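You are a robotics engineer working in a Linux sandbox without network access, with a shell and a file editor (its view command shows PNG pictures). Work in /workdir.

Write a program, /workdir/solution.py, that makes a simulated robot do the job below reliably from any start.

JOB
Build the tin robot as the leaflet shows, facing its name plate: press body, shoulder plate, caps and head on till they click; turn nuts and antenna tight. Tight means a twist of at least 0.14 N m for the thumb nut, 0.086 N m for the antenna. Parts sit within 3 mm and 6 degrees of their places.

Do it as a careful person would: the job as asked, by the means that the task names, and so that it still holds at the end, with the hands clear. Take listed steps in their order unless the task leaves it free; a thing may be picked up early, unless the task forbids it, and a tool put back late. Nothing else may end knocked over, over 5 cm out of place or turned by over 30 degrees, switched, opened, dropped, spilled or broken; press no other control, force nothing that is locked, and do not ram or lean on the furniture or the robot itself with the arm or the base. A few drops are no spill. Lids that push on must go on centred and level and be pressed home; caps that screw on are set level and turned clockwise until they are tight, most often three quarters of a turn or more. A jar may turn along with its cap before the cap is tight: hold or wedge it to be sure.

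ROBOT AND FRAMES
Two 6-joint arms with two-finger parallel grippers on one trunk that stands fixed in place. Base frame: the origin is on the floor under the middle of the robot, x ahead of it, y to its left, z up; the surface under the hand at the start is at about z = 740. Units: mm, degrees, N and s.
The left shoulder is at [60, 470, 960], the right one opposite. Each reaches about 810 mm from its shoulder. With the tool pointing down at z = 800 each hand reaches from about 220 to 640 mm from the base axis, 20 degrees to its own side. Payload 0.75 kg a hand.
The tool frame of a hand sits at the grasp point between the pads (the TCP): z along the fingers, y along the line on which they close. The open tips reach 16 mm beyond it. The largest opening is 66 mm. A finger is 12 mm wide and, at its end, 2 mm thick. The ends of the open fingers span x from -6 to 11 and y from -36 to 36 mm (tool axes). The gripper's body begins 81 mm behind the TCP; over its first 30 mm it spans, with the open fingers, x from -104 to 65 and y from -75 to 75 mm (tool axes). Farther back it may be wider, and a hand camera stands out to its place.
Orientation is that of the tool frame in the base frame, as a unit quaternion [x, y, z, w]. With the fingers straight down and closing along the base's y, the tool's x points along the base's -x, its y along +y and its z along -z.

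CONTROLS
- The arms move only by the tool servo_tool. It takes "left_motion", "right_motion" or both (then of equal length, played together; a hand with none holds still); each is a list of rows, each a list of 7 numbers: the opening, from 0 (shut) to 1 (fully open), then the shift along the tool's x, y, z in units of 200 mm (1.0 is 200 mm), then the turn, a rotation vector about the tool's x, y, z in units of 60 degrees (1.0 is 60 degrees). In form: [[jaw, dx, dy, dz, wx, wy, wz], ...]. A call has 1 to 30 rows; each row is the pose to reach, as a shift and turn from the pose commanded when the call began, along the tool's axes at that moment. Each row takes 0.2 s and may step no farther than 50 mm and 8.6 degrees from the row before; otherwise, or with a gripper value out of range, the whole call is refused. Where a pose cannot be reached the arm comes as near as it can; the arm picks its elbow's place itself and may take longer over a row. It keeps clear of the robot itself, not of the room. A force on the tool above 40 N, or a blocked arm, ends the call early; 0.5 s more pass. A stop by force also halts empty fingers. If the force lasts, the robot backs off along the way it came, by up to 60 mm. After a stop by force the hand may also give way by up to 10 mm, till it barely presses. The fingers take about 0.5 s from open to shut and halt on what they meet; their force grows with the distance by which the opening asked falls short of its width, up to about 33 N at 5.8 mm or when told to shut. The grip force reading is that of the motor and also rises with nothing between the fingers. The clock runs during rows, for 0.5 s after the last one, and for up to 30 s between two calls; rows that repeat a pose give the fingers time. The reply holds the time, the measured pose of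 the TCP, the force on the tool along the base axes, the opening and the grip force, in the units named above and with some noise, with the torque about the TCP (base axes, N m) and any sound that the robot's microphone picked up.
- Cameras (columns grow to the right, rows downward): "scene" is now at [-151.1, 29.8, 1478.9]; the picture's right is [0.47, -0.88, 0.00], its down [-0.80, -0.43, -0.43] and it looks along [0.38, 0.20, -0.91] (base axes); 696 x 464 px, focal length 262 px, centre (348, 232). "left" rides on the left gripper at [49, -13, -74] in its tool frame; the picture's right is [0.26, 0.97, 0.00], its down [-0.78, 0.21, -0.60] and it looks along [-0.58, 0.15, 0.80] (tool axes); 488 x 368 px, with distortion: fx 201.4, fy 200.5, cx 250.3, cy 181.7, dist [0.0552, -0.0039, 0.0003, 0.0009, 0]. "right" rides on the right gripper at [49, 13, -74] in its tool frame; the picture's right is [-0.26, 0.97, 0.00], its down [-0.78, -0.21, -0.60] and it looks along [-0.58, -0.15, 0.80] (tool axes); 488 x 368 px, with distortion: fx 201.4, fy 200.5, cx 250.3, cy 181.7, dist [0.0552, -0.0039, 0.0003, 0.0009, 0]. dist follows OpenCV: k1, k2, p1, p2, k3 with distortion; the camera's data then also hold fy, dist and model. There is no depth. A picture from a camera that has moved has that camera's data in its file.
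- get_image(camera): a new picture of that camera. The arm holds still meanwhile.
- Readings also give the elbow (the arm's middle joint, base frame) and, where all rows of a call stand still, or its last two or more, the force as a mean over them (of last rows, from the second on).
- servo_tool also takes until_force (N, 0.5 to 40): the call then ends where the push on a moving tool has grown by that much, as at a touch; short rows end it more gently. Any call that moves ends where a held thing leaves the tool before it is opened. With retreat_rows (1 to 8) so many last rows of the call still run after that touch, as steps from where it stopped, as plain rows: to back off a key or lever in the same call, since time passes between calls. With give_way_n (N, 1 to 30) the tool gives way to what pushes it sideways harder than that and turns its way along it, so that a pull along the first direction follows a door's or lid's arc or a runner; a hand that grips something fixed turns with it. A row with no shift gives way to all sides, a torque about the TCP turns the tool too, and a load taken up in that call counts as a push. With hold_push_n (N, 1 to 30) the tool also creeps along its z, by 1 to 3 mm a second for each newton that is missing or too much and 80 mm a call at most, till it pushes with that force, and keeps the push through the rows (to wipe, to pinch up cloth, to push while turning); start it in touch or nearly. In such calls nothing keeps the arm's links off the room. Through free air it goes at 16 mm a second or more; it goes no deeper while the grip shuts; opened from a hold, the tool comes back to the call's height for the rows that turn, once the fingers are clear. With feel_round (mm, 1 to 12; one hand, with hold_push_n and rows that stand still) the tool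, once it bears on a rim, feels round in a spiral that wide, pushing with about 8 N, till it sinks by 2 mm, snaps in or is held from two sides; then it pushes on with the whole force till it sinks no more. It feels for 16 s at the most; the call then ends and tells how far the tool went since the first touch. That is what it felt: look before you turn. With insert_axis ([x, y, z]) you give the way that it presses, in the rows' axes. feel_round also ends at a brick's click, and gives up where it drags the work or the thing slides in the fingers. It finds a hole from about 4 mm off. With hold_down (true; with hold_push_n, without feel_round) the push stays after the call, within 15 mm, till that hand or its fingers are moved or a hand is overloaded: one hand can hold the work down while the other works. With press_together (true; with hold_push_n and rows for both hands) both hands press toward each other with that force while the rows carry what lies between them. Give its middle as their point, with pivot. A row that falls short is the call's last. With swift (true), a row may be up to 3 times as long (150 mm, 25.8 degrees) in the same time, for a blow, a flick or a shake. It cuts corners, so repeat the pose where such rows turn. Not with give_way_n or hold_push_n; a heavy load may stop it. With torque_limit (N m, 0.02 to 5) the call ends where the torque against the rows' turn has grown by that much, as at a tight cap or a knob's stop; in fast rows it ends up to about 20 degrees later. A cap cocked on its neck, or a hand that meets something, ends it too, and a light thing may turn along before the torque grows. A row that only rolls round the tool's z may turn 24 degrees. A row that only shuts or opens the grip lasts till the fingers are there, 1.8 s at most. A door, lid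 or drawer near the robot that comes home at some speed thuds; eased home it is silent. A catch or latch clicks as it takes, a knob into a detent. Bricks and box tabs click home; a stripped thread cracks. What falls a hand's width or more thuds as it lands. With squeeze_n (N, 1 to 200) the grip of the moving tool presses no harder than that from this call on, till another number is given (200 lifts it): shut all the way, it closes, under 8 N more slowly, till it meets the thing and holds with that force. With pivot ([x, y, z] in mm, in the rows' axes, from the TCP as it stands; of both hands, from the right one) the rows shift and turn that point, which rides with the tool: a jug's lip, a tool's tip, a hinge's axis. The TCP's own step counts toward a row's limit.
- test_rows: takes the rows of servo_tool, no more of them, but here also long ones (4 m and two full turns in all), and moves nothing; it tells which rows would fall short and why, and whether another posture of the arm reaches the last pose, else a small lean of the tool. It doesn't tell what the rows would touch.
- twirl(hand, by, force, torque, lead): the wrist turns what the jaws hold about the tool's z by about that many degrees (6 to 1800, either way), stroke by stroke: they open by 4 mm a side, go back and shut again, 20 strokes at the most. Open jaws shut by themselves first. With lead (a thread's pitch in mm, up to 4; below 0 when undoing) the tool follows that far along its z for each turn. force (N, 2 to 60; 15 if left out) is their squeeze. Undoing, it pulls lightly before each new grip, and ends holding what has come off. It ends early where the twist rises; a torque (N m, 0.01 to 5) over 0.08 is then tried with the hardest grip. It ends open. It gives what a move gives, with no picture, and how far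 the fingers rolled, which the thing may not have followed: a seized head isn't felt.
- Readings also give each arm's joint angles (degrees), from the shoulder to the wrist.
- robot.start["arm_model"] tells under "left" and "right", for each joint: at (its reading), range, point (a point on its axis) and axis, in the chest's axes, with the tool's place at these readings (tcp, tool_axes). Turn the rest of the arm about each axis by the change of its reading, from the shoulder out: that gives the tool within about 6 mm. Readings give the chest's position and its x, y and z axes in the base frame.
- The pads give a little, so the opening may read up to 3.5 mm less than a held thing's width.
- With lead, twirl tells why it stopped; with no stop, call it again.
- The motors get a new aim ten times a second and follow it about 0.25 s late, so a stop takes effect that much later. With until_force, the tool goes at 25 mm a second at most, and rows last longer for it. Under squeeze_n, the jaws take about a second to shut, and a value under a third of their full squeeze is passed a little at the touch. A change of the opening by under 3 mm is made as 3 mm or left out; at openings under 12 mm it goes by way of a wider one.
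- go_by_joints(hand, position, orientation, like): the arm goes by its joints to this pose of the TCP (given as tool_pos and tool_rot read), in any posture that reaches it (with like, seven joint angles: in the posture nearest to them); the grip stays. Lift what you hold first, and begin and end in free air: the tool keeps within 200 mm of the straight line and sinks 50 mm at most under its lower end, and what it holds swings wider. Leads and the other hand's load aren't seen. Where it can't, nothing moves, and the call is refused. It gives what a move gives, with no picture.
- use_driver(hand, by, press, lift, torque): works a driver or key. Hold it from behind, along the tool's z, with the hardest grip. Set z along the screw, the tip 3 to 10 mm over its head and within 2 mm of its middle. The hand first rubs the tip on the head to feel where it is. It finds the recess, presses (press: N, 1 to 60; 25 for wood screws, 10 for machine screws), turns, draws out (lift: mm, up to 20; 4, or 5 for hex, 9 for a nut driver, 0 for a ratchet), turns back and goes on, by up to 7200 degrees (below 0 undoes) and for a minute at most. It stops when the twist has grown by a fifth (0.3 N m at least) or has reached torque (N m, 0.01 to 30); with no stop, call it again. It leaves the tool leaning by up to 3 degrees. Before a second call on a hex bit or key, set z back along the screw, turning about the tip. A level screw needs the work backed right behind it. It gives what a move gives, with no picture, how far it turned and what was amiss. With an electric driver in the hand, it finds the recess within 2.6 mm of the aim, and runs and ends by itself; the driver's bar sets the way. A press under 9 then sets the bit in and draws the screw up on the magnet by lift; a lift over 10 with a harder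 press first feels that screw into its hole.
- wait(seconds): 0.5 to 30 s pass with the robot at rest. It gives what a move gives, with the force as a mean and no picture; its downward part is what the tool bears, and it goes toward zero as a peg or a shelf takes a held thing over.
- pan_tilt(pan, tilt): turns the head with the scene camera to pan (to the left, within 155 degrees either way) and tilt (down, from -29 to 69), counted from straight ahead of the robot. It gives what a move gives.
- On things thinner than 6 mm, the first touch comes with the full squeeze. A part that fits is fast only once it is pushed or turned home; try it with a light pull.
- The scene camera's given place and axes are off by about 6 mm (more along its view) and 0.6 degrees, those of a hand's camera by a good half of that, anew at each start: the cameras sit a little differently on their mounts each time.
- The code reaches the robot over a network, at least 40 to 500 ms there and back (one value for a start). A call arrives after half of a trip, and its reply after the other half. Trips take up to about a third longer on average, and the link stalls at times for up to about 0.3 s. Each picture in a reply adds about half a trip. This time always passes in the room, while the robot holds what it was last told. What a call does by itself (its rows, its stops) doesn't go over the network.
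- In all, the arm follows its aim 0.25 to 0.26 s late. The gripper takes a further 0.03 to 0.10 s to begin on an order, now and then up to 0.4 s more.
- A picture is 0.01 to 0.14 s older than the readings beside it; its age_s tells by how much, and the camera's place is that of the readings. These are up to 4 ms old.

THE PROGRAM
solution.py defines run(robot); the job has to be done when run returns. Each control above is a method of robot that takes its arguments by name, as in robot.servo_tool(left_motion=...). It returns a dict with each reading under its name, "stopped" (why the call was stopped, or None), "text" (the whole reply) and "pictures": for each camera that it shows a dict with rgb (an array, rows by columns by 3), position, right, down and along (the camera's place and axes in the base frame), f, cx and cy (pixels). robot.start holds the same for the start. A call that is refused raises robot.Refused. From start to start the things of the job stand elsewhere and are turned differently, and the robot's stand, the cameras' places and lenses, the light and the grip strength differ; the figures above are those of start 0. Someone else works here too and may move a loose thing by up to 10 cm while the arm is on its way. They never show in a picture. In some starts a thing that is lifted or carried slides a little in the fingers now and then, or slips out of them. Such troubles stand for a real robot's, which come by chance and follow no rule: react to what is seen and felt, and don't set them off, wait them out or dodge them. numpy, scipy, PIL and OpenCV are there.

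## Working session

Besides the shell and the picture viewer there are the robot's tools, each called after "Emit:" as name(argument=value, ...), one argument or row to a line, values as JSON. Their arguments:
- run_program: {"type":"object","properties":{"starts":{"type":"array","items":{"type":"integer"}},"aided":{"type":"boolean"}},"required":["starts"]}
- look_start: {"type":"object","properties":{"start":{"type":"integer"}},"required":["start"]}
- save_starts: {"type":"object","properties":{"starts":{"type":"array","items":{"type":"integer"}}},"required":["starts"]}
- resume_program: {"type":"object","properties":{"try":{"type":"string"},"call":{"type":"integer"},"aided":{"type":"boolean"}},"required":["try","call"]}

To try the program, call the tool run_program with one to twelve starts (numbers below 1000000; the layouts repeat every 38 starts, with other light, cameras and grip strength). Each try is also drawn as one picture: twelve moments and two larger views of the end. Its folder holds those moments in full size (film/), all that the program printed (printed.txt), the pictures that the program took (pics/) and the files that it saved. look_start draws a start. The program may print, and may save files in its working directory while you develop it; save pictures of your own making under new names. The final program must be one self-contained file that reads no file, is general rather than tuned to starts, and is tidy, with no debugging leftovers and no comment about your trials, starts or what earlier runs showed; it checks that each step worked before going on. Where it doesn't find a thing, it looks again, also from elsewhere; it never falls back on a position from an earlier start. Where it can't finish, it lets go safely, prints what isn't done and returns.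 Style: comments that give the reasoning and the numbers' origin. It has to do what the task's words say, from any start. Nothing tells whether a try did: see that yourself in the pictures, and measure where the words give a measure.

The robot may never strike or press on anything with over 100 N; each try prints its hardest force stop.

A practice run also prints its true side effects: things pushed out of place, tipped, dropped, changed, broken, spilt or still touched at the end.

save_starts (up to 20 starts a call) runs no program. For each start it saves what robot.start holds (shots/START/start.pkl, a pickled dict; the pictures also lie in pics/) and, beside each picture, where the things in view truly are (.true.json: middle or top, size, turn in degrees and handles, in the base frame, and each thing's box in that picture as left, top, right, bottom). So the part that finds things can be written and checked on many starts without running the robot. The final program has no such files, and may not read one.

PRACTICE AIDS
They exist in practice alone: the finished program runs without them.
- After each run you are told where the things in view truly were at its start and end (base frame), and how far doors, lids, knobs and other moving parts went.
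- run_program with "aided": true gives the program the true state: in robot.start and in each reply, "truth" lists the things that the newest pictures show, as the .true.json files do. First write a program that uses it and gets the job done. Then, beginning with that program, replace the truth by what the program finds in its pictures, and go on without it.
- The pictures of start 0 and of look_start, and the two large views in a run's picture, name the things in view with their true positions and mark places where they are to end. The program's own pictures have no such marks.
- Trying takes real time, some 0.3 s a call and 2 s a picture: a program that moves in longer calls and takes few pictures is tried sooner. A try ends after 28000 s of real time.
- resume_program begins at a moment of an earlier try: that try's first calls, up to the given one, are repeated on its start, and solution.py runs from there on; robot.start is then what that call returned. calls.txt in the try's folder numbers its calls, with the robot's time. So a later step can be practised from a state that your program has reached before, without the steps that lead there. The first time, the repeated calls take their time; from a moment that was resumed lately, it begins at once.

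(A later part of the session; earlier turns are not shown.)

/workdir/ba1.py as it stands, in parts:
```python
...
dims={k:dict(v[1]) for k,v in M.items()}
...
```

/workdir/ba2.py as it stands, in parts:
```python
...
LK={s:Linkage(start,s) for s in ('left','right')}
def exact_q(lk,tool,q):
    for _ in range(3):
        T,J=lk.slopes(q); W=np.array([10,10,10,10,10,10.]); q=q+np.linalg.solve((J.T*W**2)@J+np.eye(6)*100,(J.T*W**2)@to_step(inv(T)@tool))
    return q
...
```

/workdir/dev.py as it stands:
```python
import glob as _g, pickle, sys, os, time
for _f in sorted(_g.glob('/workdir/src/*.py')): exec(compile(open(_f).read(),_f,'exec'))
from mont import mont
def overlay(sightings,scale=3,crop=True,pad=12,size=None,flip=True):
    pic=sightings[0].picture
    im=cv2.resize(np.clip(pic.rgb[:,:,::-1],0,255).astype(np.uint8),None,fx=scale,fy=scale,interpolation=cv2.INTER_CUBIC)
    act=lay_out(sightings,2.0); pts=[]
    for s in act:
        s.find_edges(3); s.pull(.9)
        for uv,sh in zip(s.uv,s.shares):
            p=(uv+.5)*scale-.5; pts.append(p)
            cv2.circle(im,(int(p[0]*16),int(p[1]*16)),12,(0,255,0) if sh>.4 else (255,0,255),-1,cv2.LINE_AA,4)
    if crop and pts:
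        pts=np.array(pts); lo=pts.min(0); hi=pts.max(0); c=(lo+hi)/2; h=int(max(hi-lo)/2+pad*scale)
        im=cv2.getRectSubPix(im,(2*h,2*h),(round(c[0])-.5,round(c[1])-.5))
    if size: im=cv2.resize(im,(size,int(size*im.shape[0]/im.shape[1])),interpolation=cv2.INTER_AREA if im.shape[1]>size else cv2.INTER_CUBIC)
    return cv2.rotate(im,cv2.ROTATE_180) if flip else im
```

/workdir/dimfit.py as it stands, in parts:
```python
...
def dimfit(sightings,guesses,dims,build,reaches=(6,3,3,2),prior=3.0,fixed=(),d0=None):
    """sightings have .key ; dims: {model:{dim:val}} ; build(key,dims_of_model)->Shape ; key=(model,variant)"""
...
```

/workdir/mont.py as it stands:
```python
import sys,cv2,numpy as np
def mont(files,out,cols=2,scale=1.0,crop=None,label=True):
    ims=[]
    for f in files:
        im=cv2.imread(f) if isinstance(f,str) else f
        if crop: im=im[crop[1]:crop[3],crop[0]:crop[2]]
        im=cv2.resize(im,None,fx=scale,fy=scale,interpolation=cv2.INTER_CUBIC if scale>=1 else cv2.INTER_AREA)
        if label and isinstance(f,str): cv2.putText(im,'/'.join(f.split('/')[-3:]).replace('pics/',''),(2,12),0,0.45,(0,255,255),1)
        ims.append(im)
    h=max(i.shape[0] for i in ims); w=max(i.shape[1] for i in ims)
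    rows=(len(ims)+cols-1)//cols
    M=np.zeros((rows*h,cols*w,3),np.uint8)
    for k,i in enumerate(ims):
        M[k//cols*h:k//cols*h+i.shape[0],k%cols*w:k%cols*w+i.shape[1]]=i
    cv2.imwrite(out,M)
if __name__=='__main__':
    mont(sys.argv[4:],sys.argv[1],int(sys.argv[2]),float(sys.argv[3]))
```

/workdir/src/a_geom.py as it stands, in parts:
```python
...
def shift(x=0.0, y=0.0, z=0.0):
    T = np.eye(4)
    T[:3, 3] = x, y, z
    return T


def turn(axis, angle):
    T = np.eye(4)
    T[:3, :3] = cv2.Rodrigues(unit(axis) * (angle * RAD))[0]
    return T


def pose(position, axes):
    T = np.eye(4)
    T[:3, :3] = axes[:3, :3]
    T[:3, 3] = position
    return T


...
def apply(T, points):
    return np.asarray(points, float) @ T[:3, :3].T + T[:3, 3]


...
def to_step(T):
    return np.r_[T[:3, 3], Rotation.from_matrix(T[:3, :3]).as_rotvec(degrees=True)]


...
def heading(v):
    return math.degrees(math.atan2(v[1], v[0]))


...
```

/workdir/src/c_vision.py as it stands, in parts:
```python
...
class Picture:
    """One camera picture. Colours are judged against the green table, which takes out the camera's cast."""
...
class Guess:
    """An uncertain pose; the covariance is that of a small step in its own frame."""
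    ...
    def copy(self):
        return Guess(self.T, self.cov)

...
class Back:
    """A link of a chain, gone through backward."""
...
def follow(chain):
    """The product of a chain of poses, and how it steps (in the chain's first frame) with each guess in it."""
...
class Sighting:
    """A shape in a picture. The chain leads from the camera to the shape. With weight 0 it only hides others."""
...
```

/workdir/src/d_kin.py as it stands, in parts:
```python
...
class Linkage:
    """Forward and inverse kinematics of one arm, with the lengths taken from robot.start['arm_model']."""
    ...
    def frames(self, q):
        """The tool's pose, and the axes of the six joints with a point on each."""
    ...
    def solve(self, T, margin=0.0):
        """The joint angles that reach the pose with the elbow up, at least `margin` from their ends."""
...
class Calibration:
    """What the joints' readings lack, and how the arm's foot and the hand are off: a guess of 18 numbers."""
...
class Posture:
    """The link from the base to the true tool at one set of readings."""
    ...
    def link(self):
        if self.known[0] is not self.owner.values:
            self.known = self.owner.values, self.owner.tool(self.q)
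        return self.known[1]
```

View /workdir/v/a.png

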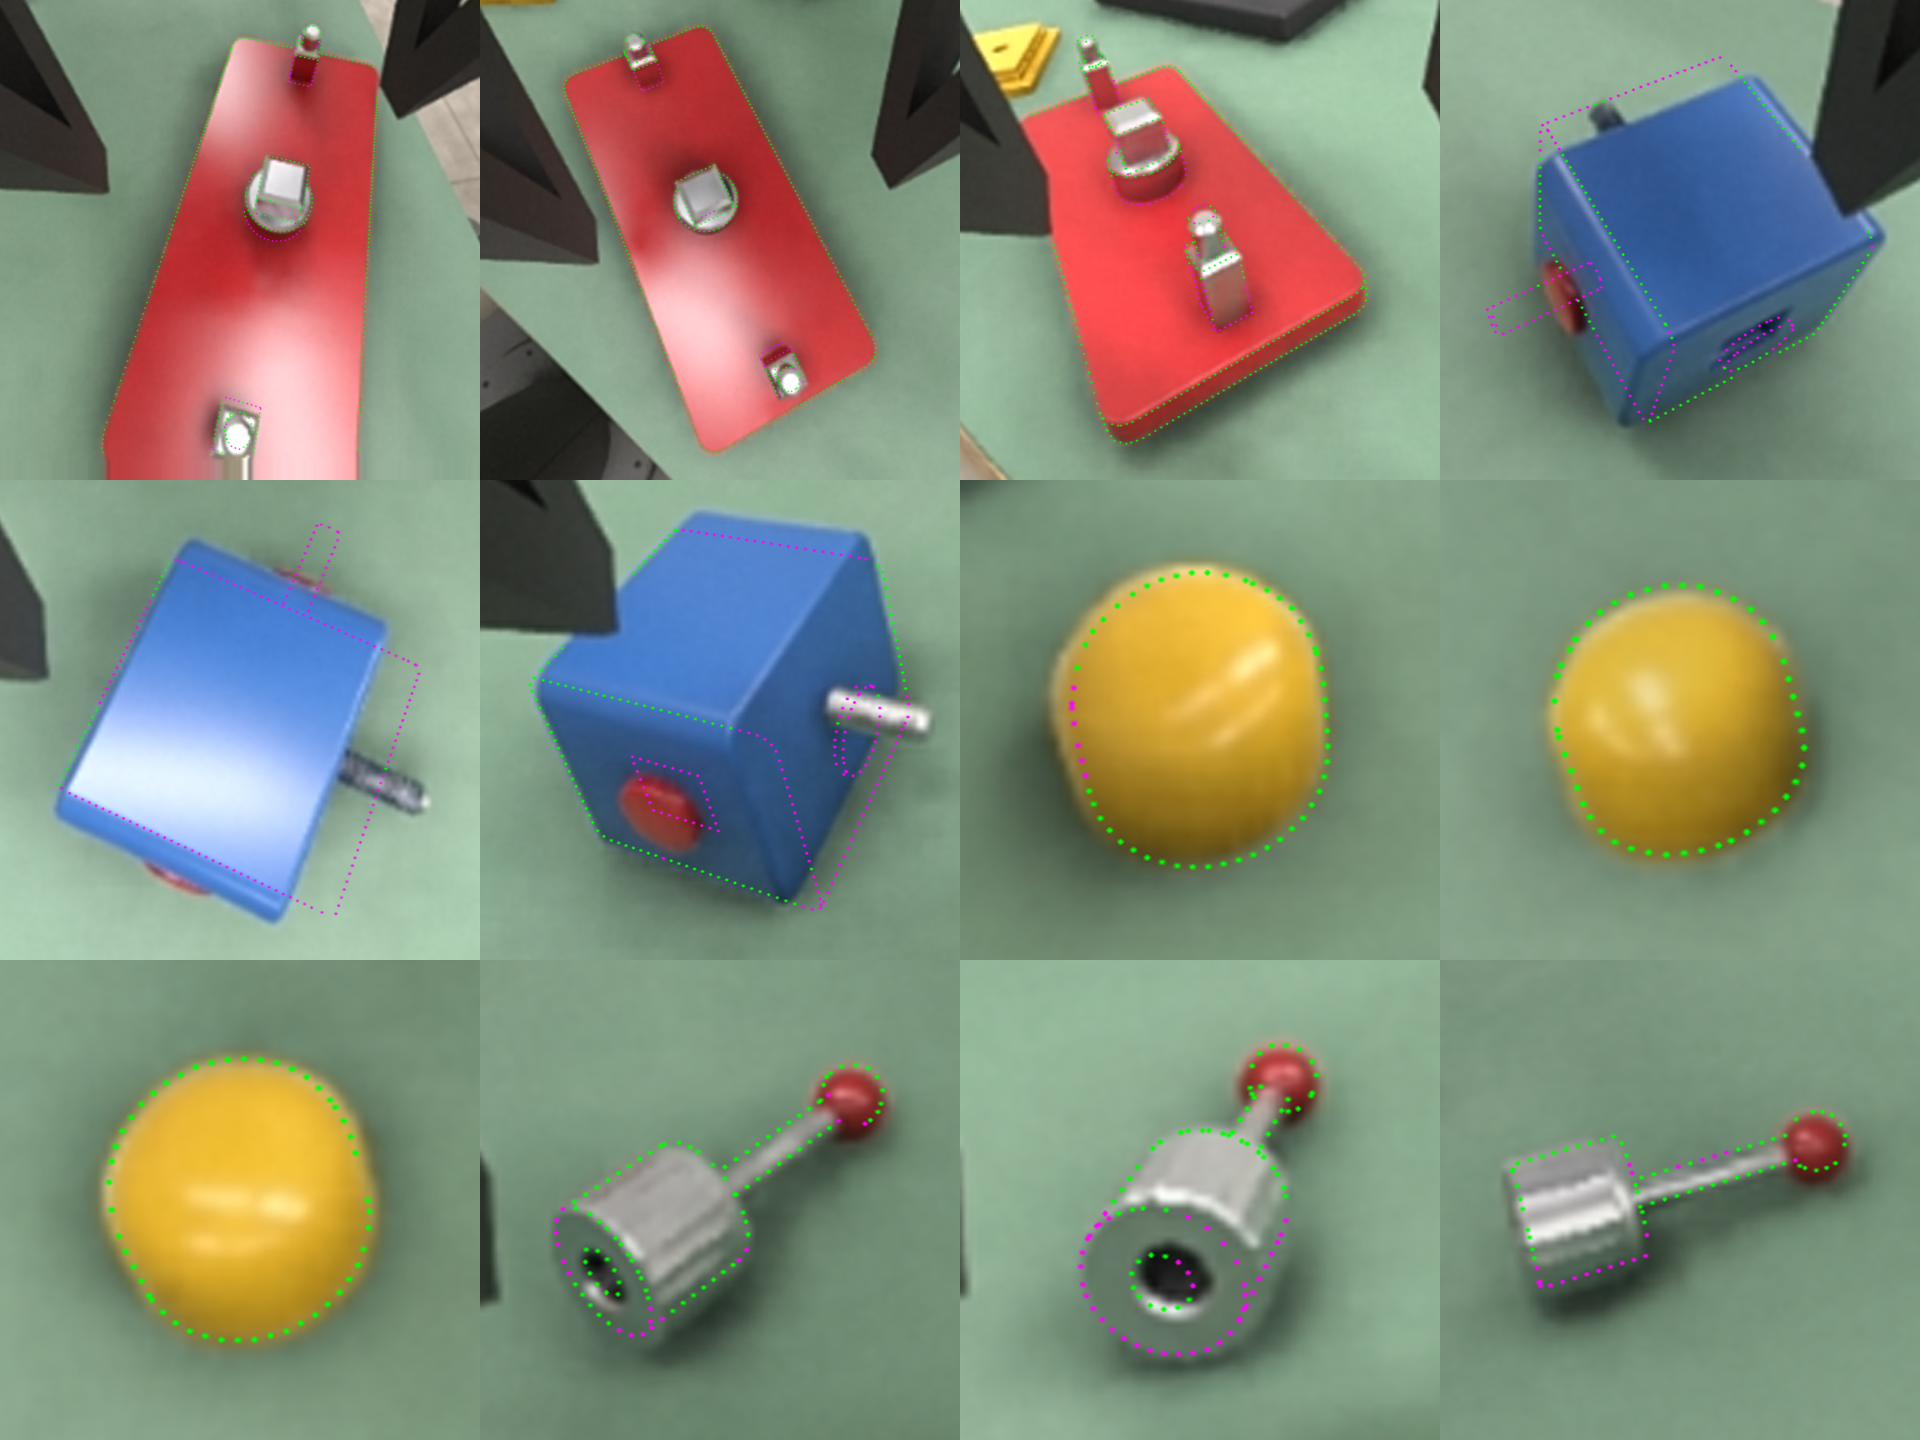

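```bash
cd /workdir; cat > ba3.py <<'E'
from ba2 import *
mounts,out=pickle.load(open('ba1.pkl','rb')); extra,cv=pickle.load(open('ba2.pkl','rb'))
CAL={s:Calibration(LK[s]) for s in LK}
for s in CAL: CAL[s].values=cv[s].copy()
pics=[Picture(v['pic']) for v in V]
for p in pics: p.tint=p.tint.astype(np.float16)
post=[Posture(CAL[v['side']],exact_q(LK[v['side']],pose(v['p'],v['R']),np.delete(v['q'],2))) for v in V]
dims['head'].update(w=46,d=44,h=40,st=60,ez=20); dims['antenna'].update(d=17,h=15,bz=41,bd=9); dims['cap'].update(d=21.5,h=17,h1=9)
items=[]
for n,T in parts:
    if n=='body': items.append((n,Guess(T,[.3,.3,.3,.1,.3,.1]),np.eye(4)))
    else: items.append((n,Guess(T,[.3,.3,.02,.02,.02,.3] if n not in('panel','key','arm') else [1,1,.3,1,1,.5]),np.eye(4)))
free=[5,5,.02,.02,.02,5]
items.append(('shoulder',Guess(shift(328,-37.7,740)@turn(Z,-115),free),np.eye(4)))
items.append(('head',Guess(shift(366,-386,740)@turn(Z,-30),[5,5,1.5,1,.02,5]),shift(0,20,22)@turn(X,90)))
items.append(('cap',Guess(shift(533.7,-101,740),free),np.eye(4)))
items.append(('antenna',Guess(shift(590.4,-108,740)@turn(Z,65.4),[5,5,1,3,.02,5]),shift(0,15,8.5)@turn(X,90)))
items.append(('rack',Guess(shift(635,364,740)@turn(Z,-84),free),np.eye(4)))
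dims['rack'].update(w=152,d=40,h=14,fx=-27)
slack=[Guess(np.eye(4),[1,1,1,.4,.4,.4]) for v in V]
S=[];per=[]
for i,v in enumerate(V):
    m=mounts[v['side']]; P=[Sighting(pics[i],FING[s],[Back(m),shift(0,s*33,0)],0) for s in (-1,1)]
    for n,g,rest in items:
        c=apply(inv(pics[i].read),g.T[:3,3])
        if np.linalg.norm(c)<330 and c[2]>20 and abs(c[0]/c[2])<1.5 and abs(c[1]/c[2])<1.2:
            s=Sighting(pics[i],None,[Back(m),Back(slack[i]),Back(post[i]),g,rest],1 if np.linalg.norm(c)<220 else .4); s.key=(n,0); s.g=g; P.append(s)
    S+=P; per.append(P)
G=list(CAL.values())+slack+[g for n,g,r in items]
fixed=[('stand','top'),('leg','h'),('leg','d'),('foot','h'),('body','w'),('body','h'),('body','d'),('hip','w'),('hip','d'),('hip','h2'),('motor','h'),('ring','h'),('crown','h'),('nut','h')]
dimfit(S,G,dims,lambda k,d:M[k[0]][0](**d),reaches=(9,7,5,4,3,2.5,2),prior=2,fixed=fixed)
for c in CAL.values(): print(c.values)
for n,g,r in items: print(n,g.T[:3,3],to_step(g.T)[3:])
E=np.array([to_step(g.T) for g in slack]); print('slack',E[:60].std(0),E[60:].std(0))
pickle.dump((mounts,[dict(tool=p.link()[0]@g.T,cov=g.cov*.1,sup=1) for p,g in zip(post,slack)]),open('ba3.pkl','wb'))
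pickle.dump((dims,[(n,g.T@r) for n,g,r in items]),open('dims.pkl','wb'))
ims=[]
for i,n in [(1,'body'),(7,'foot'),(19,'motor'),(25,'hip'),(27,'hip'),(34,'leg'),(38,'rack'),(43,'key'),(50,'stand'),(51,'stand'),(56,'crown'),(69,'shoulder'),(67,'shoulder'),(73,'ring'),(82,'arm'),(84,'head'),(87,'head'),(94,'cap'),(97,'antenna'),(9,'nut')]:
    c=[s for s in per[i] if getattr(s,'key',[0])[0]==n]; c=min(c,key=lambda s:np.linalg.norm(follow(s.chain)[0][:3,3]))
    for s in per[i]: s.weight=float(s is c)
    ims.append(overlay(per[i],5,pad=5,size=390))
mont(ims,'v/a.png',5)
E
time python3 ba3.py
```

```text
reach 9 support 0.76 rms 0.66
reach 7 support 0.77 rms 0.53
reach 5 support 0.75 rms 0.44
reach 4 support 0.73 rms 0.40
reach 3 support 0.74 rms 0.38
reach 2.5 support 0.74 rms 0.38
reach 2 support 0.74 rms 0.37
stand w=129.10(0.17) d=99.17(0.14) h=14.70(0.11) z0=2.83(0.12) rx=22.00(0.07) ry=6.16(0.10) rd=5.44(0.08) top=100.00(0.00) py=-11.35(0.39) pd=6.15(0.53) ph=17.08(0.44)
foot w=31.44(0.06) d=56.38(0.11) h=16.00(0.00) z0=0.85(0.09) c=4.74(0.16) hy=11.61(0.09) hd=7.11(0.11) s0=-8.95(0.06) sp=6.00(0.03) sw=21.99(0.13) sd=3.00(0.05)
leg d=24.00(0.00) h=46.00(0.00) hd=6.49(0.11) z0=5.64(0.10)
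hip w=80.00(0.00) d=56.00(0.00) h=4.30(0.07) w2=68.97(0.09) d2=45.13(0.07) h2=11.00(0.00) hx=22.01(0.08) hd=6.60(0.11)
nut d=19.43(0.08) h=14.00(0.00) hd=6.48(0.15) z0=0.45(0.14)
motor w=35.19(0.10) d=25.25(0.08) h=34.00(0.00) z0=0.16(0.14) t0=1.97(0.10) t1=14.23(0.27) tw=6.00(0.13) hz=18.47(0.41) hd=5.72(0.51)
body w=80.00(0.00) d=56.00(0.00) h=72.00(0.00) c=3.01(0.20) kz=47.53(0.30) ky=3.59(0.51) kd=12.42(0.57) ko=12.70(0.55) iw=72.71(0.37) id_=49.53(0.36)
shoulder w=124.11(0.17) d=55.89(0.08) z0=6.22(0.11) h=11.79(0.10) c=5.09(0.20) px=51.04(0.08) pw=7.98(0.08) ph=27.59(0.15) pd=5.20(0.10) pt=35.34(0.16) nd=18.55(0.13) nh=21.14(0.17) bw=11.80(0.10) bh=32.82(0.16)
ring d=29.84(0.08) h=10.00(0.00) hd=20.10(0.08) z0=0.75(0.11)
crown d=31.43(0.38) h=10.00(0.00) hd=6.11(0.55) z0=-0.13(0.29) h1=8.37(0.49) d2=27.48(0.81)
arm w=20.77(0.09) d=22.67(0.10) h=15.66(0.09) c=2.78(0.15) hd=8.94(0.07) td=14.31(0.10) t1=53.93(0.16) cy=-65.44(0.15) cd=27.51(0.21) ct=3.29(0.35)
head w=47.77(0.22) d=41.58(0.29) h=37.02(0.16) c=4.52(0.35) sd=5.27(0.19) st=54.76(0.30) ed=13.13(0.24) ez=20.33(0.18) et=3.00(0.13) hd=12.64(0.84)
cap d=20.98(0.11) h1=8.38(0.37) h=15.76(0.28) z0=0.20(0.22)
antenna d=13.26(0.14) h=13.25(0.19) sd=2.69(0.16) bz=40.82(0.30) bd=9.17(0.17) hd=9.68(0.22)
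panel w=55.78(0.14) d=3.80(0.07) h=35.22(0.31) cx=9.73(0.11) cz=22.40(0.33) cd=13.03(0.17)
key bw=25.37(0.18) bh=34.85(0.39) t=3.66(0.13) c=9.39(0.39) s=2.88(0.06) l=54.09(0.21) hz=12.08(0.23) hd=10.50(0.36)
rack w=149.82(0.20) d=44.00(0.09) h=13.87(0.07) fx=-27.83(0.13) fw=7.49(0.23) fd=13.58(0.30) fh=26.65(0.24)
[-0.74 -0.05 -0.14 -1.    1.94 -0.11  5.83 -0.84  1.05 -0.02  0.26 -1.04 -0.37  0.07  0.88  0.05 -0.17 -0.02]
[-1.16 -0.34  0.39  3.41  0.96  1.46  4.94 -3.09  1.78 -0.12  0.17  0.09 -0.21 -0.01  0.33  0.03 -0.14 -0.03]
stand [473.38  48.3  739.8 ] [ 0.   -0.   89.23]
foot [609.   534.98 739.9 ] [-0.   -0.   17.07]
leg [459.75 176.43 740.  ] [ -0.    -0.   -55.07]
foot [472.27 273.76 739.9 ] [-0.   -0.01 99.58]
leg [596.57 176.14 740.  ] [ -0.     0.   -74.99]
hip [345.93 110.63 740.1 ] [ -0.     0.   -47.16]
motor [314.94 293.06 740.  ] [  0.    -0.   157.36]
panel [630.98 401.5  743.53] [  0.28  -0.18 -83.58]
key [641.76 306.95 764.41] [  1.14   0.82 -83.2 ]
arm [ 455.58 -220.48  740.46] [  0.18  -0.02 -83.28]
arm [579.43  37.27 740.02] [ 0.29 -0.09 -1.37]
ring [ 417.66 -162.41  739.99] [  0.    -0.   -12.01]
crown [646.9  156.98 740.  ] [  -0.   -0. -103.]
nut [533.65 211.88 739.99] [  0.  -0. -36.]
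body [405.14 494.95 768.01] [61.61 80.07 80.12]
shoulder [328.41 -37.9  740.  ] [  -0.01   -0.01 -115.  ]
head [ 364.12 -385.09  739.79] [  0.23  -0.06 -29.93]
cap [ 533.93 -101.11  740.  ] [-0.   -0.   -1.25]
antenna [ 588.12 -108.61  741.84] [10.43  6.69 68.55]
rack [635.3  361.77 740.  ] [  0.01   0.01 -83.55]
slack [0.36 0.61 0.42 0.24 0.23 0.15] [0.34 0.59 0.37 0.11 0.12 0.1 ]
real	1m0.970s
user	1m7.852s
sys	0m0.444s
```

View /workdir/v/a.png

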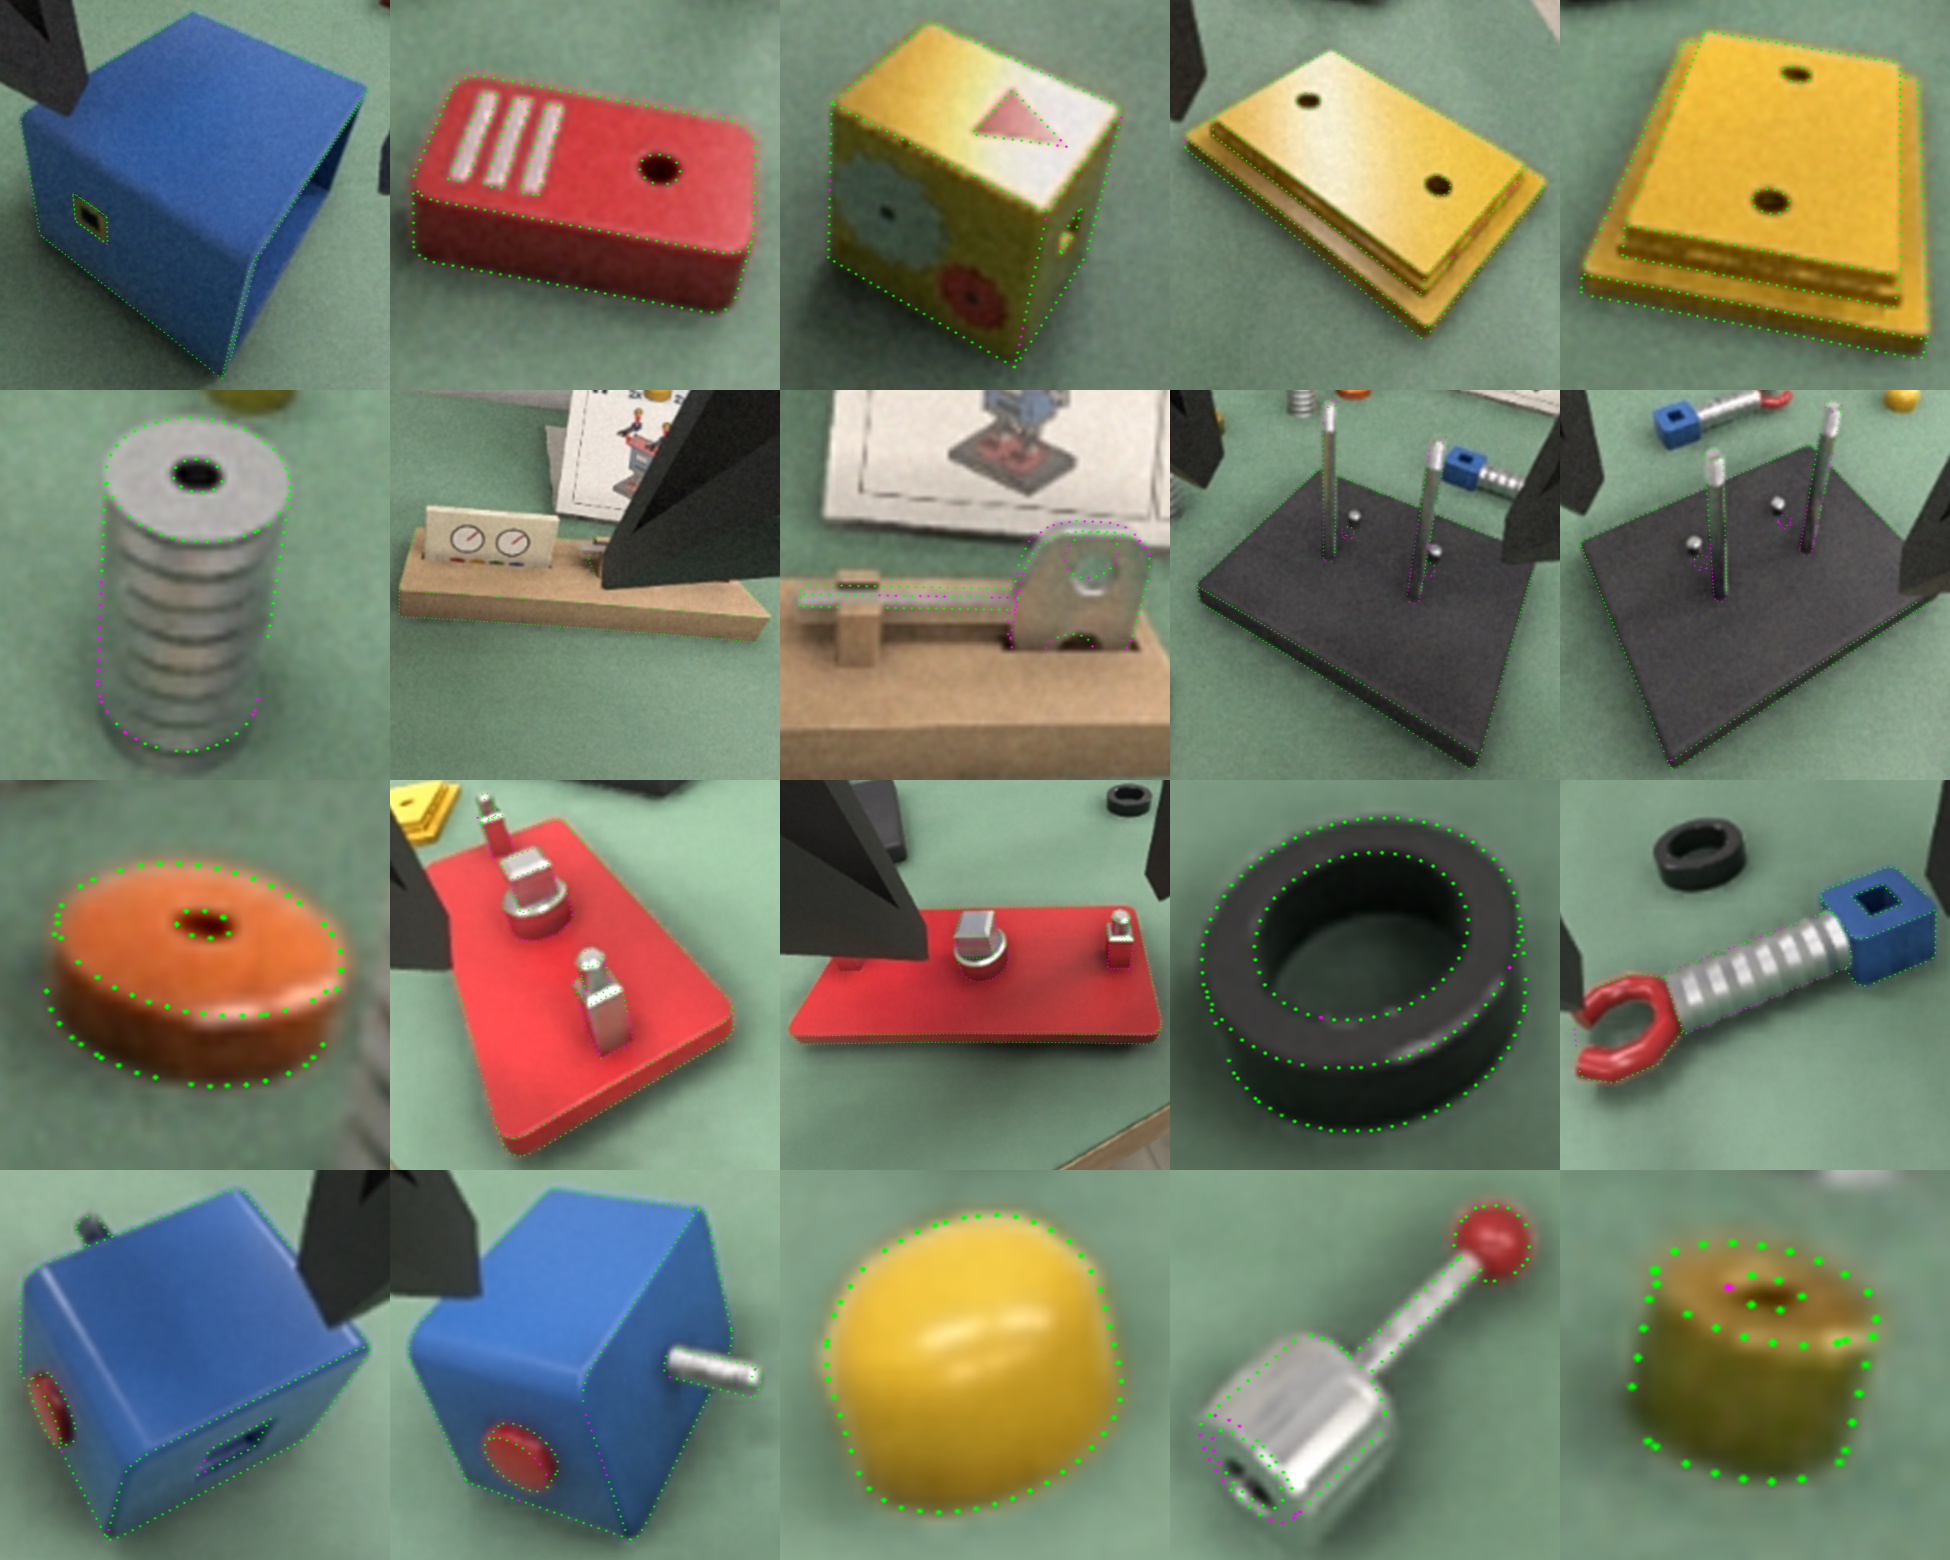

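```bash
cd /workdir; cat > id2.py <<'E'
from dev import *
import glob,json
np.set_printoptions(linewidth=200,suppress=True,precision=2)
start=pickle.load(open('shots/4/start.pkl','rb')); LK={s:Linkage(start,s) for s in ('left','right')}
D=pickle.load(open('runs/008_start4/id.pkl','rb'))
def levers(lk,q):
    T,ax,pt=lk.frames(q); c=np.array([pt[2],pt[3],T[:3,3]])
    return np.array([[-np.cross(ax[j],p-pt[j])[2]/300*(k>=(0,0,1,2,2,2)[j]) for k,p in enumerate(c)] for j in range(6)])
for side in LK:
    d=[x for x in D if x['side']==side]; R=[]
    for a,b in zip(d,d[1:]):
        if b['kind']=='big': R.append((levers(LK[side],b['qc']),np.sign(b['q']-a['q'])*(abs(b['q']-a['q'])>1),b['q']-b['qc']))
    for j in range(6):
        rr=[r for r in R if r[1][j]]; L=np.array([r[0][j] for r in rr]); s=np.array([r[1][j] for r in rr]); e=np.array([r[2][j] for r in rr])
        t=L@[.3,.5,.5] if j<3 else L[:,2]
        A=np.c_[t,-s,-s*abs(t),np.ones(len(s))]; x=np.linalg.solve(A.T@A+.02*np.eye(4),A.T@e); print(side,j,len(e),x,'res %.2f'%(e-A@x).std(),t.min().round(2),t.max().round(2))
rows=[]
for s in range(38):
    t={x['name']:x for x in json.load(open(f'shots/{s}/pics/000_scene.true.json'))['things']}
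    k=t['winding key']; bow=np.array(k['centre'])+turn(Z,k['yaw'])[:3,0]*21
    f=lambda p:(int(np.hypot(p[0]-60,p[1]-470)),int(heading([p[0]-60,p[1]-470])))
    rows.append((s,f(t['chest panel']['centre'])[0],*f(bow),int(k['yaw']),f(t['robot body']['centre'])[0],int(t['robot body']['yaw']),t['robot body']['tilt']))
print([r for r in rows if r[2]>560])
print(np.array(rows).min(0),np.array(rows).max(0))
E
python3 id2.py
```

```text
left 0 21 [0.   0.21 0.   0.02] res 0.14 0.0 0.0
left 1 22 [ 0.66  0.19  0.31 -0.14] res 0.18 0.62 2.08
left 2 20 [ 1.22  0.5   0.03 -0.54] res 0.25 0.78 1.07
left 3 19 [ 1.26  0.11  0.51 -0.09] res 0.31 -0.38 0.42
left 4 19 [ 0.25  0.38 -1.22  0.06] res 0.25 -0.24 0.36
left 5 21 [-0.    0.37  0.    0.14] res 0.30 -0.0 0.0
right 0 22 [0.   0.26 0.   0.03] res 0.16 0.0 0.0
right 1 22 [ 0.72  0.27  0.29 -0.06] res 0.11 0.58 2.08
right 2 22 [-0.01  1.22 -0.79  0.4 ] res 0.16 0.77 1.07
right 3 24 [0.92 0.18 0.15 0.1 ] res 0.50 -0.38 0.43
right 4 23 [0.72 0.13 0.5  0.1 ] res 0.16 -0.28 0.39
right 5 19 [-0.    0.27 -0.   -0.24] res 0.53 -0.0 0.0
[(1, 595, 637, -20, -81, 339, 173, 90), (2, 586, 640, -29, -82, 541, 73, 90), (3, 553, 611, -22, -71, 482, -51, 90), (4, 575, 603, -15, -84, 381, 105, 90), (7, 594, 607, -18, -97, 453, 3, 90), (10, 552, 583, -30, -97, 430, -140, 90), (11, 531, 564, -10, -75, 434, -135, 90), (12, 558, 602, -22, -81, 285, -151, 90), (13, 525, 576, -28, -81, 515, -29, 90), (15, 525, 578, -35, -88, 577, 166, 90), (18, 570, 605, -26, -91, 700, -33, 90), (19, 560, 587, -25, -94, 407, 102, 90), (21, 589, 603, -16, -94, 472, -41, 90), (22, 522, 561, -29, -90, 384, 8, 90), (26, 555, 585, -22, -90, 489, 65, 90), (30, 574, 619, -29, -87, 437, 89, 90), (31, 543, 581, -22, -85, 550, -155, 90), (34, 565, 605, -24, -85, 495, -77, 90), (36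, 534, 578, -23, -82, 468, 89, 90)]
[   0  397  416  -35 -119  258 -177   90] [ 37 595 640 -10 -57 700 177  90]
```

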